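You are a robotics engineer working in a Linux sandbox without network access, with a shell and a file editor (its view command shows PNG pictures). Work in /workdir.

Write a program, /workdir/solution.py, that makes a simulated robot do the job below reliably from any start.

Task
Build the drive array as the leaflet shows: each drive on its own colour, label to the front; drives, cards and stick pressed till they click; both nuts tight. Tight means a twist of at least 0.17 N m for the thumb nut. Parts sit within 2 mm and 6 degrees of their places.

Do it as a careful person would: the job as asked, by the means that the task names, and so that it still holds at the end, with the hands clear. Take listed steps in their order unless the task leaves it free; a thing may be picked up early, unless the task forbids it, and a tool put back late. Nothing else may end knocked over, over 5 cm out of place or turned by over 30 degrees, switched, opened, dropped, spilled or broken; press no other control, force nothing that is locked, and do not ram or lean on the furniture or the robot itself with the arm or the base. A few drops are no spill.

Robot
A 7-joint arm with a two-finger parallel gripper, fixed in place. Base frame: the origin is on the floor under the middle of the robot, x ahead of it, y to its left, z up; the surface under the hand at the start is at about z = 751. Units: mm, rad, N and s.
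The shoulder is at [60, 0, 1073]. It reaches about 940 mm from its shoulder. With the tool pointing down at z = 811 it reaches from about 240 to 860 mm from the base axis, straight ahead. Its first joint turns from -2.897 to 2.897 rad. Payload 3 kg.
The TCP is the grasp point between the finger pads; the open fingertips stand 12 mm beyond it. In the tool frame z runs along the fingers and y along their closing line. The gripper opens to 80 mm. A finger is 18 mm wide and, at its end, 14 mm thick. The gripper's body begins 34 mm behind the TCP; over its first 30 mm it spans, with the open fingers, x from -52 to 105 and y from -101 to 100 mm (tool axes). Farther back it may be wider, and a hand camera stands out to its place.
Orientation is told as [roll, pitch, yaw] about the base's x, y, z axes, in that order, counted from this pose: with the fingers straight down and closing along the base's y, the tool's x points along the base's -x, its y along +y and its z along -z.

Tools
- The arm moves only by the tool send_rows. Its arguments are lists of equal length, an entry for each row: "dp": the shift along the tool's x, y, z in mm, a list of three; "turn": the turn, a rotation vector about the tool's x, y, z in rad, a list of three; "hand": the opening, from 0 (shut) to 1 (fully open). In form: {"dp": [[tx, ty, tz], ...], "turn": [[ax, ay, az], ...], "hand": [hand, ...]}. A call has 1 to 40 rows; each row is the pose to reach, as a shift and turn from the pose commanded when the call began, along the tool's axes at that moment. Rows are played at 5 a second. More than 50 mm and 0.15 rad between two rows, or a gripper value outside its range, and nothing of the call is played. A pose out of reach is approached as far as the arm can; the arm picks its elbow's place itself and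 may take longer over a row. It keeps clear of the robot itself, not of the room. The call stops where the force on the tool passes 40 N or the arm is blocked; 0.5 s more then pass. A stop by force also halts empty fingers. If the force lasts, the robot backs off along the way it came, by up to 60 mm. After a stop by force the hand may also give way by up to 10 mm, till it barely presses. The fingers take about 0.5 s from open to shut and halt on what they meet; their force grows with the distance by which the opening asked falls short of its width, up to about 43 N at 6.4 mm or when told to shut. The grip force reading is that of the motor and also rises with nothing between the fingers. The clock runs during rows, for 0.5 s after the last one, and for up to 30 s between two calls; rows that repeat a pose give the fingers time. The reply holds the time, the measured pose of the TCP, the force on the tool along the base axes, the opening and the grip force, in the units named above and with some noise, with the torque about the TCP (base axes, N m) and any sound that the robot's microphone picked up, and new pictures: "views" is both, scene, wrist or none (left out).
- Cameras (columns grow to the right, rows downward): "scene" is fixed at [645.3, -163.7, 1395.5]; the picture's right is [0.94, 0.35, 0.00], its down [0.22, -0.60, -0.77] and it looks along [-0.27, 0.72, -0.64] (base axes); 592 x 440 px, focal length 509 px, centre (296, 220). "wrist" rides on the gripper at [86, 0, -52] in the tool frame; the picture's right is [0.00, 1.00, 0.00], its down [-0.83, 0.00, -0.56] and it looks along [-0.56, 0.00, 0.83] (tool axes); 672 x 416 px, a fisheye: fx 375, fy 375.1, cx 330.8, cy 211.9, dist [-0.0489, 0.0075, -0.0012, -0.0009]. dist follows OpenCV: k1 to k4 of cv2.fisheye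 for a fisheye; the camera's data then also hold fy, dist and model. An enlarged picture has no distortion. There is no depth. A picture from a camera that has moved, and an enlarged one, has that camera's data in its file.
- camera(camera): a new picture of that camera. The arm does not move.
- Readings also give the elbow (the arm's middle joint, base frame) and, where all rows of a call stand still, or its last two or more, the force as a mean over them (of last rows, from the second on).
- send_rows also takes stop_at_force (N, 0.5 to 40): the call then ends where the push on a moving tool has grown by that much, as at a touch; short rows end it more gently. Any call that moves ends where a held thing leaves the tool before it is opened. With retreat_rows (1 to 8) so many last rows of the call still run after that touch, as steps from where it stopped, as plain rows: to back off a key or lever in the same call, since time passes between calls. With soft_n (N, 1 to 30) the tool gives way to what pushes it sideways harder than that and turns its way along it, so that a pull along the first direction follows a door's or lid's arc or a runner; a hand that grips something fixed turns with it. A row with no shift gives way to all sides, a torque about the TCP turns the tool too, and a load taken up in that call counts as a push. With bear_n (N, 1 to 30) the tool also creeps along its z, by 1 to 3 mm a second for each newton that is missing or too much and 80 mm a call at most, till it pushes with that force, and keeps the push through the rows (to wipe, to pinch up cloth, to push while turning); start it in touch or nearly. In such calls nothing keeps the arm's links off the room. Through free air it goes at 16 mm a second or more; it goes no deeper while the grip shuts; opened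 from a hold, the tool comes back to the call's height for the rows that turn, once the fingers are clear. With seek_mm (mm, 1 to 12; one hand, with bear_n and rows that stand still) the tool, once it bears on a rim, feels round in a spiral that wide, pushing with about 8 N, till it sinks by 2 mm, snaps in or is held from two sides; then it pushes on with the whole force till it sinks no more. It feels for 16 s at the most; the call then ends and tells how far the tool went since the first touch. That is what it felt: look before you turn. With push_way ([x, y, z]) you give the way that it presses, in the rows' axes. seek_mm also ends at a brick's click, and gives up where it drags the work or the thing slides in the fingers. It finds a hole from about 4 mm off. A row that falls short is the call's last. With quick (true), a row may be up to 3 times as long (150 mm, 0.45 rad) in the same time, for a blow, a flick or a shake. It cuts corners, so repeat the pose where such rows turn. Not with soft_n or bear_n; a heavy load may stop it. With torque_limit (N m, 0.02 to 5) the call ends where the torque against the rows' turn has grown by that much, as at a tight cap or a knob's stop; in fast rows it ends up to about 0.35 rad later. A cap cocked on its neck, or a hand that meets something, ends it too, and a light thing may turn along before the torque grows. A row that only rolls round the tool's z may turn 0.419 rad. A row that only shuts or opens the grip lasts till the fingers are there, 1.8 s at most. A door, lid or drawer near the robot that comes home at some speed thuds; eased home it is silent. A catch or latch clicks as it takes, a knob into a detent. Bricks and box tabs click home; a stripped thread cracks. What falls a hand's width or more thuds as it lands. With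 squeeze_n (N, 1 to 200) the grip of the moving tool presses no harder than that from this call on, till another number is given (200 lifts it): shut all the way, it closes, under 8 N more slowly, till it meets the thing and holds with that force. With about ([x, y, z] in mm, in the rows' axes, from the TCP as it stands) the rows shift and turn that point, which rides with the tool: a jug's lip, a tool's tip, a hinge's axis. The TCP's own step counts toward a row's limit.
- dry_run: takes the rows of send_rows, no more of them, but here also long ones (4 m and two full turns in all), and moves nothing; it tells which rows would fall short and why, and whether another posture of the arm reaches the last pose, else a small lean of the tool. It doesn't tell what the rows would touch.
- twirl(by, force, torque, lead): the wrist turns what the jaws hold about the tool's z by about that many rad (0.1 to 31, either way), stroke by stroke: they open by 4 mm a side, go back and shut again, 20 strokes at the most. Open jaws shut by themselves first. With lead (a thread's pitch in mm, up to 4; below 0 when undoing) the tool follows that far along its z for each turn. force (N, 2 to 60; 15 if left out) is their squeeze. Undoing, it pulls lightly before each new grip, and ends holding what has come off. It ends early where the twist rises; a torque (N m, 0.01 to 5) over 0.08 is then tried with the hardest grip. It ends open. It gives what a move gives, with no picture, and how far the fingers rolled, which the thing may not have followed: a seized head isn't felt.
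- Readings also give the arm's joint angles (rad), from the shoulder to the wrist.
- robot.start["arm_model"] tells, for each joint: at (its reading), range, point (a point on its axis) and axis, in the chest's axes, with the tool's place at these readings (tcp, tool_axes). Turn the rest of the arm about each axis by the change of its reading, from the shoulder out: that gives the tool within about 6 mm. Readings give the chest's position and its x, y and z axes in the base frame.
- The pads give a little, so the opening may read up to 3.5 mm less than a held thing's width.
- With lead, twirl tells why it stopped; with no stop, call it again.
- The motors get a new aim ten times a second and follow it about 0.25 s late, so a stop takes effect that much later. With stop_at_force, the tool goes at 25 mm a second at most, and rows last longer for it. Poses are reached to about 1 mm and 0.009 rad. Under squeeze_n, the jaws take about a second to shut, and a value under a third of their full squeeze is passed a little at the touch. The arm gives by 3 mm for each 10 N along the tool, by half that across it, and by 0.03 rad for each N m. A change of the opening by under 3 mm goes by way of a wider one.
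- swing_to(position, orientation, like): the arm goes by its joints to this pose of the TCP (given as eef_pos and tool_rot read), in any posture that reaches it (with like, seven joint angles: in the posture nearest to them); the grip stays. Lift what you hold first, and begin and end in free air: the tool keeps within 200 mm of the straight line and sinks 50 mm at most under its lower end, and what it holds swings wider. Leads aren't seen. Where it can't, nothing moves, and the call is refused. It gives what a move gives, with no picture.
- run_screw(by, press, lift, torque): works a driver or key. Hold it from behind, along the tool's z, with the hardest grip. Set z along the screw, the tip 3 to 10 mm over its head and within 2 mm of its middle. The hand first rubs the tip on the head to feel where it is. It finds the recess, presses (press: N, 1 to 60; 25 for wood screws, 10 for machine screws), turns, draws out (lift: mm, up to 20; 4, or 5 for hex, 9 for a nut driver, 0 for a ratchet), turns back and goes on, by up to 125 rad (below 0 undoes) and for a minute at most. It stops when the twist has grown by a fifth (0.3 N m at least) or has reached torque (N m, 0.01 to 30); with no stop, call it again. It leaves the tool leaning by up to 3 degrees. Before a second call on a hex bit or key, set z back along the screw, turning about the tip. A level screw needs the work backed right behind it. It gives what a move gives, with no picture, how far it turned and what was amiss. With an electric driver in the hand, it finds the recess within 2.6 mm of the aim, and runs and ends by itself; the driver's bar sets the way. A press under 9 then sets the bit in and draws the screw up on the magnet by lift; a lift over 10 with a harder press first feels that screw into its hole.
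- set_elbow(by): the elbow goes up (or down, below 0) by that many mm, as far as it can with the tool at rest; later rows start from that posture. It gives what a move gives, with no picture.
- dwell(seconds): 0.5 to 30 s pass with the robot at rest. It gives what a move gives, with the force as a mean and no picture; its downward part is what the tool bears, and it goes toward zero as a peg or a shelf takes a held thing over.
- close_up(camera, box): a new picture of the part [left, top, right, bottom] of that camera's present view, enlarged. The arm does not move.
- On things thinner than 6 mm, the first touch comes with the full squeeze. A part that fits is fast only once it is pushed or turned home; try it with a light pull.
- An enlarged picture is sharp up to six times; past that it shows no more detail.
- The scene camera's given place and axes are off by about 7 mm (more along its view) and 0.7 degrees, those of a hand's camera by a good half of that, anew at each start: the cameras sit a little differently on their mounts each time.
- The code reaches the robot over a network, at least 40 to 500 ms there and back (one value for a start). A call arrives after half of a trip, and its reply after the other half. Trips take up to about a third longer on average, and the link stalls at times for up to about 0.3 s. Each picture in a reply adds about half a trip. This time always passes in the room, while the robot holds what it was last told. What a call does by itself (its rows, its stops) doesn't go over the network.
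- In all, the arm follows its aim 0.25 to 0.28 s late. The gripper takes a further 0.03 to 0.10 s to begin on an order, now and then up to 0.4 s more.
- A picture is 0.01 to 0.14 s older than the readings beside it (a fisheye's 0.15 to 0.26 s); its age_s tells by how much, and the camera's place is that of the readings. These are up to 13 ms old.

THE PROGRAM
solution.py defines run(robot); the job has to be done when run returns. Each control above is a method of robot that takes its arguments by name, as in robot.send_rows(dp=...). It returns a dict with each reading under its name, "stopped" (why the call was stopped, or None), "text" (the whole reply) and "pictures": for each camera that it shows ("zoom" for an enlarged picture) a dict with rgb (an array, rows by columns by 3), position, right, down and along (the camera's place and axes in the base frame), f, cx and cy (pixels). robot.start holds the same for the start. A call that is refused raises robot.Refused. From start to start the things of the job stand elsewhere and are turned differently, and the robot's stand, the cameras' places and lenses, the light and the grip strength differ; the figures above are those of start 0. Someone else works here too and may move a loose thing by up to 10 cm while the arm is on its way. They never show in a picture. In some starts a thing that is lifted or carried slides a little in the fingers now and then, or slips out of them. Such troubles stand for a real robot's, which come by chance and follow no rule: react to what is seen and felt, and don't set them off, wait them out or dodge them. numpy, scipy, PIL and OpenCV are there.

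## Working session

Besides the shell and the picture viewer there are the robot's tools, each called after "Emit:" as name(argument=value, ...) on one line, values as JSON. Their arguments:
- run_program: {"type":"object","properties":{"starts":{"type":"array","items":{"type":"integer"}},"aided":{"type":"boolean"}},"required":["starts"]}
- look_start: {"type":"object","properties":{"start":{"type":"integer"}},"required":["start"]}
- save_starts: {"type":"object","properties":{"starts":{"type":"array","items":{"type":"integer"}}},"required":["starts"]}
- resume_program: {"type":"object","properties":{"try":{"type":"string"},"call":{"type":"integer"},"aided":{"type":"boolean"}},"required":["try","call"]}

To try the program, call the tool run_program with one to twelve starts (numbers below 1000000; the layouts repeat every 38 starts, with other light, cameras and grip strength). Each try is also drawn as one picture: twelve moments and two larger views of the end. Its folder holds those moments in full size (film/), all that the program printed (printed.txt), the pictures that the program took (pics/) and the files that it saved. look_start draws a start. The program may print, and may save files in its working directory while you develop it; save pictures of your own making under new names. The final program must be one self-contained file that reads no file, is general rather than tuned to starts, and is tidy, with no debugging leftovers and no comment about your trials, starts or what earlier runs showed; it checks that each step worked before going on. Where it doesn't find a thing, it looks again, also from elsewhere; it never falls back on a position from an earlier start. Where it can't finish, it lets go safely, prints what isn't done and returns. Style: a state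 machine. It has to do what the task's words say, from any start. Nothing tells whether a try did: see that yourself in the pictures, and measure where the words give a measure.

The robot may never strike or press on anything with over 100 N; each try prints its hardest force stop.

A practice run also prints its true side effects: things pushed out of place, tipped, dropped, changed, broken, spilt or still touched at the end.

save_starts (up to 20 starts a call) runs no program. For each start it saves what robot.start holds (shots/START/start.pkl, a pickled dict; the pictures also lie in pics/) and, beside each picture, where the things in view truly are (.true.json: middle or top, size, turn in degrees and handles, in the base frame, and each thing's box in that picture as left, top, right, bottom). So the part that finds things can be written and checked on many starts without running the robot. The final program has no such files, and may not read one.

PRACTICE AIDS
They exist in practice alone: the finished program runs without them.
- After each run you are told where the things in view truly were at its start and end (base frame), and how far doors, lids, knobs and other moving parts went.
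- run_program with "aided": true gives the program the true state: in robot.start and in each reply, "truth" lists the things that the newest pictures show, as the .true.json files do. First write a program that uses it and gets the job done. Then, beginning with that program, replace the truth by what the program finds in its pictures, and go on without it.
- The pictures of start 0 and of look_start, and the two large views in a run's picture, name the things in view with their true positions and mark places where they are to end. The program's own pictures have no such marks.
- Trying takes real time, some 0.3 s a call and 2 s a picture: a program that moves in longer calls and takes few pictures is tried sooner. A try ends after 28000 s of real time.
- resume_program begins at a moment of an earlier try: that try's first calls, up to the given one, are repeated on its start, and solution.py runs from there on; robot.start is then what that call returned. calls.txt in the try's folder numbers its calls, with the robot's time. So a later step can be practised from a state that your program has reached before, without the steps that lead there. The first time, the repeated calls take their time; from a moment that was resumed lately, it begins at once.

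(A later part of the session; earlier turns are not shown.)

```bash
cd /workdir && sed -n 415,480p src/70_job.py; cat src/30_vision.py; cat devtail.py
```

```text
    # ------------------------------------------------------------------------- mishaps and the end

    def trace(self):
        """Where to look for a part that the fingers no longer hold: at its seat, where it stood, or all over."""
        part, pose, self.held = self.part, self.arm.pose @ self.held, None
        if self.over_seat(pose):
            return 'check'
        if distance(pose, self.origin) < 40:
            part.pose, part.strayed = self.origin, True
            return 'locate'
        part.lose()
        return 'search'

    def lost(self):
        arm = self.arm
        arm.rest(5)
        arm.holding = self.stalled = arm.opening > arm.SHUT
        return 'carry' if arm.holding else self.trace()

    def recover(self):
        """The arm has met something; it draws up, and leaves what it holds if that is stuck."""
        arm, state = self.arm, 'search' if self.part else 'orient'
        if self.held is not None:
            self.stalled = True
            if arm.feel(raised(arm.aim, 20), 8, 2):
                return 'carry'
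            arm.set_grip(self.plan.openings[1])
            state = self.trace()
        arm.rows(line(arm.aim, raised(arm.aim, 40), 4), soft_n=2)
        return state

    def finish(self):
        """Tries the first nut again, since the second one draws the plate down too."""
        self.part = next(p for p in self.scene.parts if p.kind == 'nut' and p is not self.part)
        if not self.screw_down(self.part.pose, 0.0):
            raise Trouble('it has not come tight', 'finish')
        self.scene.travel(self.arm.home)
        print('The drive array is built.')
        return 'end'

    def give_up(self):
        try:
            if self.held is not None:
                plan = self.plan_onward([])
                self.set_down(plan.end if np.isfinite(plan.cost) else self.origin)
            if self.scene.room:
                self.scene.rise()
        except Trouble as trouble:
            print(trouble.args[0])
        print('Not done:', ', '.join(p.name for p in self.scene.parts if not p.done) or 'the last try of the nuts')
        return 'end'


def run(robot):
    job = Job(robot)
    while job.state != 'end':
        job.step()

# ----------------------------------------------------------------------------- pictures and fitting

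CAMERA_PLACE = np.array([86.39, 0.0, -52.1])
CAMERA_AXES = np.array([[0, 1, 0], [-0.8269, 0, -0.5624], [-0.5624, 0, 0.8269]])


class Picture:
    """A picture with its camera, which sits on `carrier`; screens: (solids, pose) of the robot."""

    def __init__(self, data, carrier, mount, screens):
        self.rgb = np.asarray(data['rgb'])
        self.size = np.array(self.rgb.shape[1::-1])
        self.f = np.array([data['f'], data.get('fy', data['f'])])
        self.centre = np.array([data['cx'], data['cy']]) - 0.5
        self.dist = data.get('dist') if data.get('model') == 'fisheye' else None
        self.given = np.array(data['position'], float), np.array([data[k] for k in ('right', 'down', 'along')], float)
        self.carrier, self.screens = carrier, screens
        self.cast = np.zeros(3, np.float32)
        self.correct(mount)

    def tone(self):
        return cv2.GaussianBlur(np.sqrt(np.float32(self.rgb) + 4), (0, 0), 0.8)

    def correct(self, mount):
        """mount: how the camera truly sits, as shift (mm) and turn (mrad) in the carrier's axes."""
        R = self.carrier[:3, :3]
        self.eye = self.given[0] + R @ mount[:3]
        self.axes = self.given[1] @ rot(R @ mount[3:] / 1000).T

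    def project(self, points):
        return self.pixels((points - self.eye) @ self.axes.T)

    def pixels(self, v):
        if self.dist is None:
            return v[..., :2] / np.maximum(v[..., 2:], 1e-3) * self.f + self.centre
        r = np.linalg.norm(v[..., :2], axis=-1, keepdims=True) + 1e-9
        a = np.minimum(np.arctan2(r, v[..., 2:]), 1.4)
        return v[..., :2] / r * a * np.polyval([*self.dist[::-1], 1], a * a) * self.f + self.centre

    def inside(self, pixels, border=2):
        return ((pixels > border) & (pixels < self.size - 1 - border)).all(-1)

    def unhidden(self, points, others=()):
        """Which points are hidden neither by the robot nor by the (model, pose) pairs."""
        return ~hidden_by(self.screens + [(m.solids, T) for m, T in others], self.eye, points)

    def shows(self, points, others=()):
        return self.inside(self.project(points)) & self.unhidden(points, others)

    def past_robot(self):
        """For each pixel, 1 where the robot does not cover it."""
        free = np.ones(self.rgb.shape[:2], np.uint8)
        for solids, pose in self.screens:
            for solid in solids:
                v = (apply(pose, solid.middle + (solid.vertices() - solid.middle) * 1.25) - self.eye) @ self.axes.T
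                if v[:, 2].min() > 5:
                    cv2.fillConvexPoly(free, cv2.convexHull(np.int32(np.clip(self.pixels(v), -3000, 3000))), 0)
        return free


def finger_solids(opening, sides=(-1, 1)):
    """From the pad up: width, inner and outer face, and the span along the tool's z."""
    steps = [(18.4, 0, 13.8, -6, 12), (19, 3, 17, -10, -6), (20, 6, 19.8, -15, -10),
             (20.5, 8, 23, -21, -15), (21, 9, 25.5, -34, -21)]
    return [Solid(width, outer - inner, z0, z1, 0, side * (opening + inner + outer) / 2)
            for side in sides for width, inner, outer, z0, z1 in steps]


def sample(image, pixels):
    grid = np.float32(pixels).reshape(len(pixels), -1, 2)
    values = cv2.remap(image, grid[..., 0], grid[..., 1], cv2.INTER_LINEAR, borderMode=cv2.BORDER_REPLICATE)
    return values.reshape(pixels.shape[:-1] + image.shape[2:])


class Edges:
    """A model's edge pieces in one picture, with the strength of the colour step across each."""
    STEP = 0.5

    def __init__(self, picture, model, pose, reach, others=(), floor=-1.0):
        points, spans = model.seen_edges(apply(inverse(pose), picture.eye))
        world = apply(pose, points)
        pixel = picture.project(world)
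        along = picture.project(apply(pose, points + spans / 2)) - picture.project(apply(pose, points - spans / 2))
        length = np.linalg.norm(along, axis=1)
        keep = picture.inside(pixel, 5) & picture.unhidden(world, others) & (points[:, 2] > floor) & (length > 1)
        self.picture, self.points, self.pixel = picture, points[keep], pixel[keep]
        self.normal = unit(along[keep])[:, ::-1] * [1, -1]
        self.scale = picture.f[0] / np.linalg.norm(world[keep] - picture.eye, axis=1)
        self.weight = np.minimum(length[keep] / self.scale / model.step, 1.0)
        if not keep.any():
            self.offsets, self.strength = np.zeros(3), np.zeros((0, 3))
            return
        n = int(np.clip(reach * self.scale.mean(), 3, 90) / self.STEP)
        self.offsets = np.arange(-n, n + 1) * self.STEP
        across = np.arange(-n - 2, n + 3) * self.STEP
        grid = (self.pixel[:, None, None] + self.normal[:, None, None] * across[None, :, None, None]
                + along[keep][:, None, None] * np.linspace(-0.4, 0.4, 7)[None, None, :, None])
        profile = sample(picture.tone, grid).mean(2)
        self.strength = np.linalg.norm(profile[:, 4:] - profile[:, :-4], axis=-1)

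    def shift(self, pose):
        """How far, in pixels, each piece lies from where it was sampled."""
        return ((self.picture.project(apply(pose, self.points)) - self.pixel) * self.normal).sum(1)

    def merit(self, blur):
        """Strength from 0 to 1, only where it peaks, spread over blur pixels."""
        s = np.float32(self.strength)
        crisp = np.maximum(s - cv2.blur(s, (25, 1), borderType=cv2.BORDER_REPLICATE) * 0.8, 0)
        width = 2 * int(blur / self.STEP / 2) + 1
        spread = cv2.dilate(crisp / (crisp + 0.35), np.ones((1, width), np.uint8))
        return cv2.GaussianBlur(spread, (0, 0), sigmaX=0.5 + width / 4, sigmaY=0.01)

    def match(self, window):
        """Picks the likeliest step within about window mm of each piece."""
        s = self.strength
        peak = np.zeros(s.shape, bool)
        peak[:, 1:-1] = (s[:, 1:-1] > s[:, :-2]) & (s[:, 1:-1] >= s[:, 2:])
        near = np.exp(-0.5 * (self.offsets / np.maximum(window * self.scale, 1.2)[:, None]) ** 2)
        value = peak * s / (s + 0.5) * near
        row, k = np.arange(len(s)), np.clip(value.argmax(1), 1, s.shape[1] - 2)
        a, b, c = s[row, k - 1], s[row, k], s[row, k + 1]
        self.found = self.offsets[k] + self.STEP * np.clip(0.5 * (a - c) / np.minimum(a - 2 * b + c, -1e-6), -1, 1)
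        self.trust = (value[row, k] > 0.02) * np.clip((b - 0.08) / 0.5, 0, 1)

    def misfit(self, pose):
        return (self.shift(pose) - self.found) / self.scale


Fit = namedtuple('Fit', 'pose quality edges spread')


def twisted(pose, basis, x, pivot):
    """The pose moved by x along basis (rows: shift and turn about the pivot, in the model's axes)."""
    twist = x @ basis
    R = rot(twist[3:])
    return pose @ frame(twist[:3] + pivot - R @ pivot, R)


def slopes(edges, pose, basis, pivot):
    return np.stack([edges.shift(twisted(pose, basis, x, pivot)) - edges.shift(pose)
                     for x in np.eye(len(basis)) * 0.01], 1) * 100


def search(sets, pose, basis, pivot, limits):
    """The best of a grid of moves along the first rows of basis."""
    step = max(0.35, np.prod(2 * np.array(limits)) ** (1 / len(limits)) / 9000 ** (1 / len(limits)))
    grid = np.array(list(itertools.product(*[spaced(-v, v, step) for v in limits])))
    basis = basis[:len(limits)]
    score = -0.03 * ((grid / limits) ** 2).sum(1) * sum(e.weight.sum() for e in sets) / 3
    for e in sets:
        merit = e.merit(step * e.scale.mean())
        k = np.rint((grid @ slopes(e, pose, basis, pivot).T - e.offsets[0]) / e.STEP).astype(int)
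        score += merit[np.arange(len(merit)), np.clip(k, 0, merit.shape[1] - 1)] @ e.weight
    return twisted(pose, basis, grid[score.argmax()], pivot), step


def fit(pictures, model, pose, basis, limits, doubt, pivot=None, others=(), floor=-1.0):
    """Fits a model to pictures, starting from pose.

    basis: the ways it may move, each scaled to move its edges by about 1 mm.  The first
    len(limits) ways are searched that far; doubt tells how far each way is expected to be off.
    """
    pivot = model.middle if pivot is None else pivot

    def gather(at, reach):
        sets = [Edges(p, model, at, reach, others, floor) for p in pictures]
        return [e for e in sets if len(e.points)]

    while len(limits):
        sets = gather(pose, 1.2 * np.linalg.norm(limits) + 1)
        if not sets:
            break
        pose, step = search(sets, pose, basis, pivot, limits)
        limits = [min(v, 2.5 * step) for v in limits] if step > 0.6 else ()
    start, x = pose, np.zeros(len(basis))
    for window in (0.7, 0.5, 0.35, 0.3):
        sets = gather(pose, 3 * window)
        if not sets:
            return Fit(pose, 0.0, [], np.full(len(basis), 99.0))
        for e in sets:
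            e.match(window)
        J = np.vstack([slopes(e, pose, basis, pivot) / e.scale[:, None] for e in sets])
        r = np.concatenate([e.misfit(pose) for e in sets])
        tolerance = np.concatenate([np.maximum(0.6 * window, 0.6 / e.scale) for e in sets])
        w = np.concatenate([e.weight * e.trust for e in sets])
        prior, dx = np.diag(1 / np.square(doubt)), np.zeros(len(basis))
        for _ in range(4):
            agree = 1 / (1 + ((r + J @ dx) / tolerance) ** 2) ** 2
            H = J.T * (w * agree / 0.3 ** 2) @ J + prior
            dx = -np.linalg.solve(H, J.T @ (w * agree / 0.3 ** 2 * r) + prior @ x)
        x += dx
        pose = twisted(start, basis, x, pivot)
    good = np.abs(r + J @ dx) < 2 * tolerance
    quality = w[good].sum() / max(sum(e.weight.sum() for e in sets), 4.0)
    return Fit(pose, quality, sets, np.sqrt(np.diag(np.linalg.inv(H))))


def free_basis(model, R=np.eye(3)):
    """Shift along x and y, turn about z; then shift along z, turn about x and about y; R: the model's turn."""
    return np.kron(np.diag([1, 1 / model.radius]), R)[[0, 1, 5, 2, 3, 4]]


def evidence(found):
    """By how many edge pieces those that were seen outweigh those that were not."""
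    return (found.quality - 0.55) * sum(e.weight.sum() for e in found.edges)


def calibrate(sights, start, fits, doubt):
    """How a camera sits (see Picture.correct) and where the models are, as far as each is in doubt.

    sights: (picture, model) pairs, with all models at the pose `start`; fits: of those models to those pictures.
    """
    basis, doubt = free_basis(MODELS['chassis']), np.array(doubt)
    sets = [e for f in fits for e in f.edges]

    def posed(x):
        for picture, _ in sights:
            picture.correct(x[:6])
        return twisted(start, basis, x[6:], np.zeros(3))

    def misfit(x):
        pose = posed(x)
        return np.concatenate([e.misfit(pose) * np.sqrt(e.weight * e.trust) for e in sets] + [0.2 * x / doubt])

    x = np.zeros(12)
    for window, loss, scale in ((0.6, 'soft_l1', 0.5), (0.4, 'cauchy', 0.2), (0.3, 'cauchy', 0.15)):
        x = least_squares(misfit, x, loss=loss, f_scale=scale, x_scale=doubt).x
        pose = posed(x)
        sets = [e for e in (Edges(*sight, pose, 3 * window) for sight in sights) if len(e.points)]
        for e in sets:
            e.match(window)
    return x[:6], pose, np.median(np.abs(np.concatenate([e.misfit(pose)[e.trust > 0.5] for e in sets])))

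# ---- development wrapper
import pickle, time, os, traceback
np.set_printoptions(precision=2, suppress=True, linewidth=220)
import sys,types
_M=types.ModuleType('core'); sys.modules['core']=_M
for _c in (Solid,Model,Plan,Grip): _c.__module__='core'; setattr(_M,_c.__name__,_c)
LOG=open('log.txt','w'); T0=time.time()
def log(*a): print(*a,file=LOG,flush=True)
def brief(T): return '%s r%s'%(T[:3,3].round(1),np.degrees(rotvec(T[:3,:3])).round(1))
class Spy:
    def __init__(s,robot,n=0): s.r=robot; s.n=n; s.start=robot.start; s.Refused=robot.Refused; s.job=None; s.pics=0; s.inhand=None
    def __getattr__(s,name):
        def call(**kw):
            try: r=getattr(s.r,name)(**kw)
            except s.Refused as e: log('    REFUSED',name,str(e)[:200]); s.n+=1; raise
            s.n+=1
            if 'truth' in r and s.job: watch(s,r)
            if 'eef_pos' not in r: s.pics+=1; return r
            extra=[l for l in r['text'].split('\n') if l.split(':')[0] not in ('t','eef_pos','tool_rot','contact_force','wrist_torque','opening','grip_force','joint angles','elbow','chest position','chest axes','mean force','mean torque') and not l.startswith('joints allow')]
            extra=['STOP' if l.startswith('stopped in row') and 'as much as was asked' in l else l for l in extra]
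            opts={k:(np.round(v,2).tolist()) for k,v in kw.items() if k not in('dp','turn','hand','like','orientation','position')}
            j=s.job; rel=''
            T=j and shifted(frame(r['eef_pos'],Rotation.from_euler('xyz',r['tool_rot']).as_matrix()@TOOL_DOWN),j.arm.bias)
            if j and j.held is not None and j.state in('insert','park'): rel='rel '+brief(inverse(j.goal)@T@j.held)
            elif j and j.state in('press','tighten'): rel='tcp '+str(apply(inverse(j.goal),T[:3,3]).round(1))+(' left %.1f'%(T[2,3]-j.target[2,3]) if j.state=='press' else ' q%s'%np.round(r['joint angles'],1) if name=='twirl' else '')
            extra=[l for l in extra if not l.startswith('stops so far')]
            if extra or rel or (j and j.state=='pick' and kw.get('dp') and not np.any(kw['dp'])):
                log('    #%d %s'%(s.n,name[:5]),len(kw.get('dp',())),opts or '','t%.0f'%r['t'],'F',r.get('mean force',r['contact_force']),'Q',r.get('mean torque',r['wrist_torque']),'o',r['opening'],rel,' | '.join(extra)[:400])
            return r
        return call
SEEN=[]; KEY={'card':'controller'}
def watch(s,r):
    j=s.job; things=r['truth']; things=things.get('things',things) if isinstance(things,dict) else things
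    tool=frame(r['eef_pos'],Rotation.from_euler('xyz',r['tool_rot']).as_matrix()@TOOL_DOWN) if 'eef_pos' in r else j.arm.read
    for t in things:
        c=np.array(t['centre']); rel=apply(inverse(tool),c)
        if j.held is not None and KEY.get(j.part.kind,j.part.kind) in t['name'] and (j.part.kind!='drive' or j.part.colours[1] in t['name']) and np.linalg.norm(rel-apply(j.held,j.part.model.middle))<35:
            d=apply(inverse(tool@j.held),c)-j.part.model.middle; v=np.r_[d,t.get('tilt',0),np.degrees(wrapped(np.radians(t['yaw'])-yaw_of(tool@j.held),np.pi))]
            if getattr(s,'inhand',None) is None or s.inhand[0] is not j.held or np.abs(v-s.inhand[1]).max()>1.9: log('    HELD #%d'%s.n,j.state,t['name'],v.round(1)); s.inhand=(j.held,v)
            SEEN.append((t['name'],c,t['yaw'],t.get('tilt',0))); del SEEN[:-400]
        elif not any(n==t['name'] and np.linalg.norm(c-p)<2.5 and abs(wrapped(y-t['yaw'],360))<4 and abs(k-t.get('tilt',0))<4 for n,p,y,k in SEEN+FIRST):
            if any(n==t['name'] for n,*_ in FIRST) and s.n>32: log('    TRUTH #%d'%s.n,j.state,t['name'],c,t['yaw'],t.get('tilt'))
            FIRST.append((t['name'],c,t['yaw'],t.get('tilt',0)))
FIRST=[]
def packed(p): return dict({a:b for a,b in vars(p).items() if a not in('tone','rgb','past_robot')},jpg=cv2.imencode('.jpg',p.rgb,[1,95])[1])
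def unpacked(v):
    p=Picture.__new__(Picture); vars(p).update(v); p.rgb=cv2.imdecode(v['jpg'],1); return p
FITS=[]
def keep(tag,model,pictures,pose,f,more=''):
    name=next((n for n,m in MODELS.items() if m is model),'?')
    log('    fit',len(FITS),tag,name,'q%.2f'%f.quality,[len(e.points) for e in f.edges],'d',brief(inverse(pose)@f.pose),more,'s%.2f'%f.spread[:2].max())
    FITS.append(0); pickle.dump((name,[packed(p) for p in pictures],pose,f.pose),open('fit%03d.pkl'%(len(FITS)-1),'wb'))
_fit=fit; LAST=[]
def fit(pictures,model,pose,*a,**k):
    f=_fit(pictures,model,pose,*a,**k); LAST[:]=[pictures]; FL.append(f); del FL[:-60]
    if len(pictures)<=2 and model is MODELS['chassis'] and JOB and JOB[0].state!='orient': keep('',model,pictures,pose,f)
    return f
JOB=[]
_loose,_held,_seated=Scene.fit_loose,Scene.fit_held,Scene.fit_seated
def loose(s,part,pictures,pose,reach):
    f=_loose(s,part,pictures,pose,reach)
    if len(pictures)<=2 or (len(pictures)==3 and reach==2): keep('loose',part.model,pictures,pose,f)
    return f
FL=[]
_refine=Scene.refine_scene_camera
def refine(s,part,held,pictures):
    if not s.sights: return
    n=len(s.marks); _refine(s,part,held,pictures)
    if len(s.marks)>n: log('    refined by',s.marks[-1].pose[:3,3].round(1),s.eyes.mounts['scene'].round(1))
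Scene.refine_scene_camera=refine
def held_(s,part,held,pictures,pivots):
    FL.clear(); r=_held(s,part,held,pictures,pivots); tool=LAST[0][0].carrier; b=max(FL,key=lambda f:f.quality)
    keep('held',part.model,LAST[0],tool@held,b,'nom q%.2f %s'%(FL[0].quality,(inverse(tool@held)@FL[0].pose)[:3,3].round(1))+' SURE'*bool(r.sure)+' SLID'*bool(r.slid)); return r
def seated(s,part,seat,heights):
    fits=_seated(s,part,seat,heights); b=max(fits,key=lambda f:f.quality)
    keep('seated',part.model,LAST[0],seat,b,' '.join('%d'%(100*f.quality) for f in fits[:8])); return fits
Scene.fit_loose,Scene.fit_held,Scene.fit_seated=loose,held_,seated
def snapshot(job,spy):
    sc=job.scene; d=dict(n=spy.n,arm={k:v for k,v in vars(job.arm).items() if k not in('robot','chain')},
        job={k:v for k,v in vars(job).items() if k not in('robot','arm','scene','part')},mat=sc.room.mat,leaflet=sc.room.leaflet,part=sc.parts.index(job.part) if job.part else None,
        scene={k:v for k,v in vars(sc).items() if k not in('arm','eyes','parts','room','pictures','sights','marks')},eyes=dict(mounts=sc.eyes.mounts,casts=sc.eyes.casts),
        parts=[{k:v for k,v in vars(p).items() if k not in('model',)} for p in sc.parts])
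    if not os.path.exists('snap0.pkl'): pickle.dump(dict(start=spy.start,pics=[packed(p) for p in sc.pictures]),open('snap0.pkl','wb'))
    pickle.dump(d,open('snap%d.pkl'%spy.n,'wb'))
def restore(robot,folder,n):
    z=pickle.load(open(folder+'/snap0.pkl','rb')); d=pickle.load(open(folder+'/snap%d.pkl'%n,'rb'))
    spy=Spy(robot,n); spy.start=z['start']; job=Job(spy); vars(job.arm).update(d['arm']); vars(job).update(d['job']); sc=job.scene; vars(sc).update(d['scene']); vars(sc.eyes).update(d['eyes'])
    sc.room=Room(job.arm.chain,d['mat']); sc.room.leaflet=d['leaflet']; sc.pictures=[unpacked(v) for v in z['pics']]; order=[]
    for v in d['parts']:
        p=next(p for p in sc.parts if p.name==v['name']); vars(p).update({k:x for k,x in v.items() if k not in('entry','click','seats','weight','early')}); order.append(p)
    if d['part'] is not None: job.part=order[d['part']]
    return spy,job
def which(robot):
    p=np.array(robot.start['pictures']['scene']['position'])
    return min(CASES,key=lambda s:np.linalg.norm(p-pickle.load(open('/workdir/shots/%d/start.pkl'%s,'rb'))['pictures']['scene']['position']))
def drop(job,height,tilt):
    arm,sc=job.arm,job.scene; spot=job.scene.planner(job.part,[job.plan.grip]).free_spots()[0]; o=job.outline()
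    T=max((frame(spot[:3,3],rot(UP*y)@rot([0,tilt,0])@TOOL_DOWN) for y in np.arange(12)*.52),key=lambda T:arm.chain.solve(raised(T,100)).slack)
    T=raised(T,752+height-apply(T,o)[:,2].min()); sc.travel(T,o); arm.grip=80.
    try: arm.rest(6)
    except Trouble: pass
    arm.holding=False; job.state=job.trace(); log('DROPPED',job.state)
CASES={}; RESUME=None; ONLY=None; HOOK=None; Job.PATIENCE=4
_print=print
def print(*a,**k):
    if not k: _print('TROUBLE',*a,file=LOG,flush=True)
    _print(*a,**k)
def run(robot):
    if RESUME: spy,job=restore(robot,*RESUME)
    else: spy=Spy(robot); job=Job(spy)
    spy.job=job; last=None; JOB[:]=[job]; skipped=0
    global ONLY
    dropping=None
    if CASES: ONLY,dropping=CASES[which(robot)]
    if HOOK and HOOK(job): return
    while job.state!='end':
        st=job.state
        if job.scene.room and st in('choose','locate','insert','tighten','examine','pick','check','press','search','lost','finish'): snapshot(job,spy)
        if st=='choose':
            if last in('survey','search'):
                if last=='survey': log('mount',job.scene.eyes.mounts,'chassis',brief(job.scene.chassis),'mat',brief(job.scene.room.mat))
                for p in job.scene.parts:
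                    if not p.done: log('   at',p.name,None if p.pose is None else brief(p.pose),round(p.facing,2) or '')
            if ONLY: job.scene.parts.sort(key=lambda p:not any(k in p.name for k in ONLY))
            if ONLY and all(p.done for p in job.scene.parts if any(k in p.name for k in ONLY)): break
        log('#%d pic%d %s %s (%.0fs)'%(spy.n,spy.pics,st,job.part.name if job.part and st=='locate' else '',time.time()-T0))
        try: job.step()
        except Exception: log(traceback.format_exc()); _print('CRASH',traceback.format_exc()[-400:]); break
        if dropping and st=='lift' and job.state=='carry' and job.part.kind==dropping[0]: drop(job,*dropping[1:]); dropping=None
        if st=='locate' and job.state=='pick':
            p=job.plan; h=p.grip.hold
            log('    plan %.1f w%.0f lean%.0f pad'%(p.cost,p.grip.width,np.degrees(lean_of(h))),apply(h,PAD).round(1),np.round(p.openings,1),p.seated,'z%.0f'%(p.end[2,3]-752),'turn%.0f'%np.degrees(angle_between(p.start,job.part.pose)) if job.part.turns==1 else '',round(job.part.facing,2) or '')
        if st=='give_up' and job.part and skipped<2:
            skipped+=1; job.part.done=True; job.part.seat=job.part.seats[0] if job.part.seat is None else job.part.seat; job.held=None; job.arm.holding=False; job.state='choose'; job.setbacks=0
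        last=st
    _print('done',sum(p.done for p in job.scene.parts)-skipped,'real %.0fs'%(time.time()-T0))
```

```bash
cd /workdir && cat src/20_models.py; cat src/40_arm.py
```

```text
# ----------------------------------------------------------------------------- models

class Solid:
    """An upright block; `corner` rounds its upright edges and `bevel` its level ones."""

    def __init__(self, sx, sy, z0, z1, x=0.0, y=0.0, corner=0.0, bevel=0.0):
        self.middle = np.array([x, y, (z0 + z1) / 2])
        self.half = np.array([sx, sy, z1 - z0]) / 2
        self.corner, self.bevel = corner, bevel

    def vertices(self):
        rings = []
        for a in np.linspace(0, np.pi / 2, 4 if self.bevel else 1):
            inset, rise = self.bevel * (1 - np.cos(a)), self.half[2] - self.bevel * (1 - np.sin(a))
            sx, sy = 2 * (self.half[:2] - inset)
            rings += [rounded(sx, sy, z, corner=max(0.0, self.corner - inset)) for z in (-rise, rise)]
        return np.vstack(rings) + self.middle

    def gap(self, points):
        """Distance of points from the block, below zero inside it."""
        d = np.abs(points - self.middle) - self.half
        d2 = d[..., :2] + self.corner
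        side = np.linalg.norm(np.maximum(d2, 0), axis=-1) + np.minimum(d2.max(-1), 0) - self.corner
        d = np.stack([side, d[..., 2]], -1)
        return np.linalg.norm(np.maximum(d, 0), axis=-1) + np.minimum(d.max(-1), 0)

    def hides(self, eye, points, margin):
        """Whether the block, grown by margin, lies between the eye and each point."""
        half = self.half + margin
        if margin < 0:
            half = half - 0.45 * self.bevel - np.array([0.3, 0.3, 0]) * self.corner
        way = points - eye
        way = np.where(np.abs(way) < 1e-9, 1e-9, way)
        a, b = (self.middle - half - eye) / way, (self.middle + half - eye) / way
        enter, leave = np.minimum(a, b).max(-1), np.maximum(a, b).min(-1)
        return (enter < leave) & (enter < 1) & (leave > 0)


def disc(diameter, z0, z1, x=0.0, y=0.0, bevel=0.0):
    return Solid(diameter, diameter, z0, z1, x, y, diameter / 2, bevel)


def rounded(sx, sy, z, x=0.0, y=0.0, corner=0.0):
    """The corners of a level rectangle, rounded if asked."""
    points = []
    steps = np.linspace(0, np.pi / 2, 1 if corner == 0 else 4 if corner < 5 else 9)
    for k, (u, v) in enumerate(((1, 1), (-1, 1), (-1, -1), (1, -1))):
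        for a in steps + k * np.pi / 2:
            points.append([x + u * (sx / 2 - corner) + corner * np.cos(a),
                           y + v * (sy / 2 - corner) + corner * np.sin(a), z])
    return np.array(points)


def circle(diameter, z, x=0.0, y=0.0):
    a = np.arange(16) * np.pi / 8
    r = diameter / 2 * 1.013
    return np.c_[x + r * np.cos(a), y + r * np.sin(a), np.full(16, z)]


def loop(points, normal=UP):
    """Edges (start, end, normals of the two faces beside it) round a flat figure."""
    return [(a, b, normal, normal) for a, b in zip(points, np.roll(points, -1, 0))]


def block_edges(solid):
    edges, axes = [], np.eye(3)
    for k, u, v in itertools.product(range(3), (-1, 1), (-1, 1)):
        n1, n2 = u * axes[(k + 1) % 3], v * axes[(k + 2) % 3]
        mid = solid.middle + (n1 + n2) * solid.half
        edges.append((mid - axes[k] * solid.half, mid + axes[k] * solid.half, n1, n2))
    return edges


def cut(starts, ends, step):
    """Cuts segments into pieces: their middles, their spans and the segments they stem from."""
    length = np.linalg.norm(ends - starts, axis=1)
    count = np.where(length > 0.25, np.ceil(length / step), 0).astype(int)
    source = np.repeat(np.arange(len(starts)), count)
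    place = np.arange(len(source)) - np.repeat(np.cumsum(count) - count, count) + 0.5
    span = (ends - starts)[source] / count[source, None]
    return starts[source] + span * place[:, None], span, source


class Model:
    """solids: what takes up room; edges: sharp lines; curved: solids seen by their outline."""

    def __init__(self, solids, edges=(), curved=(), step=5.0):
        self.solids, self.step = list(solids), step
        self.curved = [s.vertices() for s in curved]
        self.corners = np.vstack([s.vertices() for s in solids])
        self.height = self.corners[:, 2].max()
        self.middle = UP * self.height / 2
        self.radius = np.linalg.norm(self.corners - self.middle, axis=1).max()
        edges = np.array(edges, float).reshape(-1, 4, 3)
        self.points, self.spans, source = cut(edges[:, 0], edges[:, 1], step)
        self.normals = edges[source, 2:]

    def seen_edges(self, eye):
        """Middles and spans of the edge pieces that an eye in the model's frame can see."""
        facing = np.einsum('nkj,nj->nk', self.normals, unit(eye - self.points)).max(1) > 0.03
        points, spans = [self.points[facing]], [self.spans[facing]]
        for vertices in self.curved:
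            along = unit(vertices.mean(0) - eye)
            side = unit(np.cross(along, [0.3, 0.5, 0.1]))
            v = (vertices - eye) @ np.array([side, np.cross(along, side), along]).T
            hull = vertices[cv2.convexHull(np.float32(v[:, :2] / v[:, 2:] * 1e3), returnPoints=False)[:, 0]]
            p, s, _ = cut(hull, np.roll(hull, -1, 0), self.step)
            points.append(p)
            spans.append(s)
        points, spans = np.vstack(points), np.vstack(spans)
        hidden = np.any([s.hides(eye, points, -0.25) for s in self.solids], axis=0)
        return points[~hidden], spans[~hidden]


class Group:
    """Several (model, pose) pairs, seen as one model."""
    step = 5.0

    def __init__(self, members):
        self.members = members
        self.corners = np.vstack([apply(pose, model.corners) for model, pose in members])
        self.middle = self.corners.mean(0)
        self.radius = np.linalg.norm(self.corners - self.middle, axis=1).max()

    def seen_edges(self, eye):
        seen = []
        for model, pose in self.members:
            points, spans = model.seen_edges(apply(inverse(pose), eye))
            points = apply(pose, points)
            hidden = hidden_by([(m.solids, T) for m, T in self.members if T is not pose], eye, points)
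            seen.append((points[~hidden], spans[~hidden] @ pose[:3, :3].T))
        return tuple(np.vstack(v) for v in zip(*seen))


def hidden_by(screens, eye, points):
    """Which points the (solids, pose) pairs hide from the eye."""
    hidden = np.zeros(points.shape[:-1], bool)
    for solids, pose in screens:
        back = inverse(pose)
        origin, local = apply(back, eye), apply(back, points)
        for solid in solids:
            hidden |= solid.hides(origin, local, 0.6)
    return hidden


TABLE, MAT, TABLE_END = 752.0, np.array([820.0, 400.0]), 417.0
LEAFLET, LEAFLET_UP = (420.0, 297.0), np.array([0, -0.5, 0.866])
BOARD, POST_X, POST_TOP = 14.0, 43.2, 148.0
NUT_PITCH, THREAD = 1.0, 5.8
BAYS = {'red': -36.0, 'yellow': -12.0, 'green': 12.0, 'blue': 36.0}


def chassis_model():
    sockets = [(8.1, 74.3, 19.1, -108, 24), (8.7, 77.1, 22.1, -72, 0), (17.1, 9.4, 25.4, 95, -48)]
    frames = [(22.4, 38.8, 22, -107.3, -37.6), (29.8, 64.8, 24, 79.5, 14.5), (10.8, 64.8, 24, 110.4, 14.5),
              (23.8, 99, 18, -40.8, 0), (23.8, 99, 18, 40.8, 0)]
    pads = [(53.9, 12.9, 20, 0, y) for y in BAYS.values()]
    solids = [Solid(250, 132, 0, BOARD - 0.5)] + [disc(6, BOARD, POST_TOP, x) for x in (-POST_X, POST_X)]
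    solids += [Solid(sx, sy, BOARD, z, x, y) for sx, sy, z, x, y in sockets + frames + pads]
    edges = [e for figure in sockets + pads for e in loop(rounded(*figure))]
    edges += [e for y in BAYS.values() for e in loop(rounded(44, 2.9, 20.1, 0, y))]
    return Model(solids, edges, solids[1:3], step=7)


def comb_model():
    """The origin lies under the hole, and the teeth point along +x; the grooves flare at the top."""
    back, tip, ahead = -7.7, 12.3, np.array([1.0, 0, 0])
    body = Solid(tip - back, 96, 0, 60, (tip + back) / 2)
    edges = [e for e in block_edges(body) if e[0][2] != e[1][2]]
    for floor, half, z, normal in ((5.5, 7.55, 60, UP), (7.8, 5.2, 0, -UP)):
        grooves = [p for y in BAYS.values() for p in ((tip, y - half), (floor, y - half), (floor, y + half), (tip, y + half))]
        figure = np.array([(x, y, z) for x, y in [(back, -48), (tip, -48), *grooves, (tip, 48), (back, 48)]])
        edges += [(a, b, normal, unit(np.cross(b - a, UP))) for a, b, _, _ in loop(figure)] + loop(circle(7.2, z), normal)
    for y, side in itertools.product(BAYS.values(), (1, -1)):
        knee = (tip, y + 5.2 * side, 53.3)
        edges += [(knee, end, ahead, ahead) for end in ((tip, y + 5.2 * side, 0), (tip, y + 7.55 * side, 60))]
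    return Model([body], edges)


def memory_model():
    """Either side has a gold strip and four chips."""
    board = Solid(1.4, 68, 0, 30)
    edges = block_edges(board)
    for normal in np.array([(1.0, 0, 0), (-1.0, 0, 0)]):
        edges.append((0.7 * normal + (0, -34, 5.4), 0.7 * normal + (0, 34, 5.4), normal, normal))
        for y in (-24, -8, 8, 24):
            edges += loop(np.roll(rounded(11, 11.7, 0, y, 17.15), 1, axis=1) + 1.9 * normal, normal)
    return Model([board, Solid(3.8, 59, 11.3, 23)], edges)


def card_model():
    """The heat sink is on the -x side."""
    board, tab, sink = Solid(1.6, 91.7, 8, 64), Solid(1.6, 70, 0, 8), Solid(8.2, 32, 19, 45, -4.9)
    fins = [(np.array([-9, y, 19]), np.array([-9, y, 45]), [-1, 0, 0], [0, np.sign(y), 0]) for y in (-16, 16)]
    return Model([board, tab, sink], block_edges(board) + fins)


def drive_model():
    """The label is on the -y side."""
    body, cap = Solid(69.4, 9.2, 0, 100), Solid(69.8, 9.6, 100, 110, corner=1.9, bevel=0.8)
    return Model([body, cap], [e for e in block_edges(body) if min(e[0][2], e[1][2]) < 99], [cap])


def plate_model():
    sheet, handle = Solid(106, 99.4, 0, 4), Solid(14, 60, 4, 20, corner=2, bevel=1)
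    holes = [e for x in (-POST_X, POST_X) for e in loop(circle(7.5, 4, x))]
    return Model([sheet, handle], loop(rounded(106, 99.4, 4)) + holes, [handle], step=7)


def leaflet_model():
    """The sheet's outline; the origin is in the middle of its foot, and its face looks along +y."""
    x, top = LEAFLET[0] / 2, LEAFLET[1] * LEAFLET_UP
    figure = np.array([(-x, 0, 0), (x, 0, 0), top + (x, 0, 0), top - (x, 0, 0)])
    return Model([Solid(2 * x, 1, -2, -1)], loop(figure, np.cross(LEAFLET_UP, (1, 0, 0))), step=12)


def block_model(*size):
    body = Solid(*size)
    return Model([body], block_edges(body))


def curved_model(solids, edges=()):
    return Model(solids, edges, solids, step=3)


MODELS = {
    'mat': Model([Solid(*MAT, -1, 0)], loop(rounded(*MAT, 0)), step=15),
    'leaflet': leaflet_model(),
    'chassis': chassis_model(),
    'battery': curved_model([Solid(17.8, 33.5, 0, 42, corner=3.6, bevel=1)], loop(rounded(11.5, 26.5, 41.8, corner=2))),
    'memory': memory_model(),
    'card': card_model(),
    'filter': block_model(6, 59.7, 0, 60),
    'stick': curved_model([Solid(18, 8, 12, 48.2, corner=2.8, bevel=2.5), Solid(12, 4.5, 0, 12.5)]),
    'fan': block_model(24.8, 59.7, 0, 60),
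    'comb': comb_model(),
    'sleeve': curved_model([disc(15, 0, 57)], loop(circle(14.4, 57)) + loop(circle(7, 57))),
    'drive': drive_model(),
    'plate': plate_model(),
    'nut': curved_model([disc(24, 10, 20), disc(13, 0, 10)], loop(circle(6.5, 20))),
}


# ----------------------------------------------------------------------------- the arm

Posture = namedtuple('Posture', 'joints slack balls')


class Chain:
    """The arm's joints, with the elbow at its top."""
    UPPER, FORE, KNEE, WRIST, HAND = 316.0, 384.0, 82.5, 88.0, 207.0
    RADII = np.array([46, 46, 52, 46, 58, 58, 45, 62, 62])
    BOUNDS = np.array([[-2.8, 2.8], [-1.6, 1.6], [0.78, 3.0], [-1.3, 1.3], [0.12, 3.0], [-3.55, 1.98]])

    def __init__(self, start):
        self.shoulder = np.add(start['chest position'], start['arm_model']['point'][0])

    def solve(self, tools):
        """For tool poses: joints 1, 2 and 4 to 7, how far they are from their bounds, balls on the arm."""
        z, tcp = tools[..., :3, 2], tools[..., :3, 3]
        hub = tcp - self.HAND * z - self.shoulder
        axis = unit(np.cross(UP, hub))
        a, b = np.hypot(self.UPPER, self.KNEE), np.hypot(self.FORE, self.KNEE)
        bend_a, bend_b = np.arctan2(self.KNEE, self.UPPER), np.arctan2(self.KNEE, self.FORE)
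        for _ in range(10):
            wrist = hub - self.WRIST * unit(np.cross(z, axis))
            out, d = unit(wrist * [1, 1, 0]), np.linalg.norm(wrist, axis=-1)
            q2 = (np.arccos(wrist[..., 2] / d) - bend_a
                  - np.arccos(np.clip((a * a + d * d - b * b) / (2 * a * d), -1, 1)))
            q4 = np.pi + bend_a + bend_b - np.arccos(np.clip((a * a + b * b - d * d) / (2 * a * b), -1, 1))
            fore = out * np.sin(q2 + q4)[..., None] + UP * np.cos(q2 + q4)[..., None]
            axis = unit(axis + 2 * unit(np.cross(fore, z)))

        def turn(u, v, about):
            return np.arctan2((np.cross(u, v) * about).sum(-1), (u * v).sum(-1))

        joints = np.stack([np.arctan2(out[..., 1], out[..., 0]), q2, q4, turn(np.cross(UP, out), axis, fore),
                           turn(fore, z, axis), wrapped(turn(axis, tools[..., :3, 1], z) + 0.785) - 0.785], -1)
        slack = np.minimum(joints - self.BOUNDS[:, 0], self.BOUNDS[:, 1] - joints).min(-1)
        wrist = wrist + self.shoulder
        balls = [tcp - k * z for k in (120, 160, 207, 235)]
        balls += [wrist - back * fore + side * axis for back, side in ((0, 0), (0, 75), (100, 85), (200, 30), (280, 0))]
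        return Posture(joints, slack, np.stack(balls, -2))

    def tool(self, joints):
        q1, q2, q4, q5, q6, q7 = joints
        upper = rot(UP * q1) @ rot([0, q2, 0])
        fore = upper @ rot([0, q4, 0])
        hand = fore @ rot(UP * q5) @ rot([0, q6, 0])
        tcp = upper @ [self.KNEE, 0, self.UPPER] + fore @ [-self.KNEE, 0, self.FORE] + hand @ [-self.WRIST, 0, self.HAND]
        return frame(self.shoulder + tcp, hand @ rot(UP * q7))

    def sweep(self, start, goal):
        """Tool poses on the way from one set of joints to another."""
        count = int(np.abs(goal - start).max() / 0.04) + 2
        return [self.tool(q) for q in np.linspace(start, goal, count)]


def between(A, B, share):
    turn = rot(share * rotvec(A[:3, :3].T @ B[:3, :3]))
    return frame(A[:3, 3] + share * (B[:3, 3] - A[:3, 3]), A[:3, :3] @ turn)


def line(A, B, step):
    count = int(np.ceil(max(distance(A, B) / step, angle_between(A, B) / 0.1, 1e-6)))
    return [between(A, B, (k + 1) / count) for k in range(count)]


class Trouble(Exception):
    """A step has not worked; args: why, and the state from which to try again."""


class Arm:
    """Keeps the commanded and the measured pose; a move tells whether it ran to its end."""
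    SHUT = 0.3

    def __init__(self, robot):
        self.robot, self.chain = robot, Chain(robot.start)
        self.bias, self.grip = np.zeros(3), 80.0
        self.holding = self.clicked = False
        self.note(robot.start)
        self.home = self.read

    def note(self, reply, aim=None):
        """Takes in the readings; after a stop the commanded pose is the measured one."""
        self.read = frame(reply['eef_pos'], Rotation.from_euler('xyz', reply['tool_rot']).as_matrix() @ TOOL_DOWN)
        self.opening, self.joints = reply['opening'], reply['joint angles']
        self.force = np.array(reply.get('mean force', reply['contact_force']), float)
        self.clicked |= any(sound in str(reply.get('heard')) for sound in ('snap', 'click'))
        self.stopped = reply['stopped'] or next((k for k in reply if k.startswith('out of reach')), None)
        self.aim = self.read if self.stopped or aim is None else aim
        self.settled = False
        if self.holding and (self.opening < self.SHUT or 'left the tool' in str(self.stopped)):
            self.holding = False
            raise Trouble('it has left the fingers', 'lost')
        return not self.stopped

    @property
    def pose(self):
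        """The tool's pose as the hand camera's data have it."""
        return shifted(self.read, self.bias)

    def rows(self, poses, **options):
        """Plays one row for each pose."""
        for first in range(0, len(poses), 40):
            aims = poses[first:first + 40]
            steps = [inverse(self.aim) @ T for T in aims]
            reply = self.robot.send_rows(dp=[T[:3, 3].tolist() for T in steps],
                                         turn=[rotvec(T[:3, :3]).tolist() for T in steps],
                                         hand=[self.grip / 80] * len(steps), **options)
            if not self.note(reply, aims[-1]):
                return False
        return True

    def rest(self, rows=2, **options):
        self.settled = self.rows([self.aim] * rows, **options)
        return self.settled

    def swing(self, goal):
        """Goes by the joints, and so keeps the elbow at its top."""
        like = np.insert(self.chain.solve(goal).joints, 2, 0.0)
        angles = Rotation.from_matrix(goal[:3, :3] @ TOOL_DOWN).as_euler('xyz')
        try:
            reply = self.robot.swing_to(position=goal[:3, 3].tolist(), orientation=angles.tolist(), like=like.tolist())
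        except self.robot.Refused:
            joints = self.chain.solve(self.aim).joints, self.chain.solve(goal).joints
            return self.rows(self.chain.sweep(*joints)[1:-1] + [goal])
        return self.note(reply, goal)

    def feel(self, goal, force, step=5):
        """Moves slowly to the goal, till it pushes with that force; a load that it sheds does not count."""
        start, way = self.aim, unit((goal - self.aim)[:3, 3])
        if self.rows(line(start, goal, step), stop_at_force=min(force + max(self.force @ way - 2, 0), 40)):
            return True
        if 'on the row' in self.stopped:
            self.aim = shifted(start, way * (way @ (self.read - start)[:3, 3]))
        return False

    def trimmed(self, target, point):
        """The aim that brings the tool to the target, most exactly at a point in its own axes.

        The arm takes its aim in steps of 1 mm and half a degree, so the trims are such steps too.
        """
        pose, notch = self.pose, np.radians(0.5)
        turn = rot(np.round(rotvec(target[:3, :3] @ pose[:3, :3].T) / notch * 0.85) * notch)
        miss = apply(target, point) - pose[:3, 3] - turn @ pose[:3, :3] @ point
        return frame(self.aim[:3, 3] + np.round(miss * [0.85, 0.85, 1]), turn @ self.aim[:3, :3])

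    def lower(self, target, point, heights, force=5):
        """Comes down to these heights over the target and trims on the way, since joints at rest stick."""
        return all(self.feel(self.trimmed(raised(target, h), point), force) for h in heights)

    def seek(self, force, width):
        """Feels round on a rim till what the hand holds or bears on sinks."""
        self.rows([self.aim] * 3, bear_n=force, seek_mm=width, push_way=(self.aim[:3, :3].T @ -UP).tolist())
        self.aim = self.read

        self.grip, self.holding = float(np.clip(opening, 0, 80)), False
        return self.rest(3)

    def weigh(self):
        self.rest(8)
        return -self.force[2]

    def twirl(self, by, torque):
        """Screws on what is between the fingers; tells why it stopped, if it did."""
        self.note(self.robot.twirl(by=by, force=25, torque=torque, lead=np.sign(by) * NUT_PITCH))
        self.grip = min(self.opening, 80.0)
        return self.stopped or ''


class Eyes:
    """The two cameras; mounts: how each of them truly sits (see Picture.correct)."""

    def __init__(self, arm):
        self.arm, self.robot = arm, arm.robot
        self.first = self.robot.start['pictures']
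        self.mounts = {'wrist': np.zeros(6), 'scene': np.zeros(6)}
        self.casts = {'wrist': np.zeros(3, np.float32), 'scene': np.zeros(3, np.float32)}

    def wrap(self, camera, data, tool):
        fingers = finger_solids(self.arm.opening)
        if camera == 'wrist':
            carrier, screens = tool, [(fingers + [Solid(44, 204, -100, -34)], tool)]
        else:
            shoulder, (joints, _, balls) = self.arm.chain.shoulder, self.arm.chain.solve(tool)
            elbow = shoulder + rot(UP * joints[0]) @ rot([0, joints[1], 0]) @ [Chain.KNEE, 0, Chain.UPPER]
            links = [(a, b, 60) for a, b in ((shoulder - UP * 330, shoulder), (shoulder, elbow), (elbow, balls[-1]))]
            spots = [(p, r) for a, b, r in links for p in np.linspace(a, b, 4)] + list(zip(balls, Chain.RADII))
            cubes = [Solid(1.7 * r, 1.7 * r, z - r, z + r, x, y) for (x, y, z), r in spots]
            carrier, screens = np.eye(4), [(fingers + BODY, tool), (cubes, np.eye(4))]
        picture = Picture(data, carrier, self.mounts[camera], screens)
        picture.cast = self.casts[camera]
        return picture

    def lens(self, camera, tool):
        """The camera as it would stand with the tool there; its picture is of no use."""
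        data = dict(self.first[camera])
        if camera == 'wrist':
            data.update(zip(('right', 'down', 'along'), CAMERA_AXES @ tool[:3, :3].T), position=apply(tool, CAMERA_PLACE))
        return self.wrap(camera, data, tool)

    def picture(self, camera, points=None):
        """A new picture, enlarged round the points if some are given."""
        arm = self.arm
        if not arm.settled:
            arm.rest()
        if points is None:
            data = self.robot.camera(camera=camera)['pictures'][camera]
        else:
            lens = self.lens(camera, arm.pose)
            pixels = np.clip(lens.project(points), 0, lens.size)
            shape = np.ones(2) if camera == 'wrist' else lens.size / lens.size[0]
            half = shape * np.clip((np.ptp(pixels, axis=0) / shape).max() / 2, 50, 200)
            middle = np.clip((pixels.min(0) + pixels.max(0)) / 2, half, lens.size - half)
            box = [int(v) for v in np.r_[middle - half, middle + half]]
            data = self.robot.close_up(camera=camera, box=box)['pictures']['zoom']
        tool = arm.pose
        if camera == 'wrist':
            tool = shifted(arm.read, data['position'] - apply(arm.read, CAMERA_PLACE))
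            arm.bias += 0.3 * (tool - arm.pose)[:3, 3]
        return self.wrap(camera, data, tool)
```

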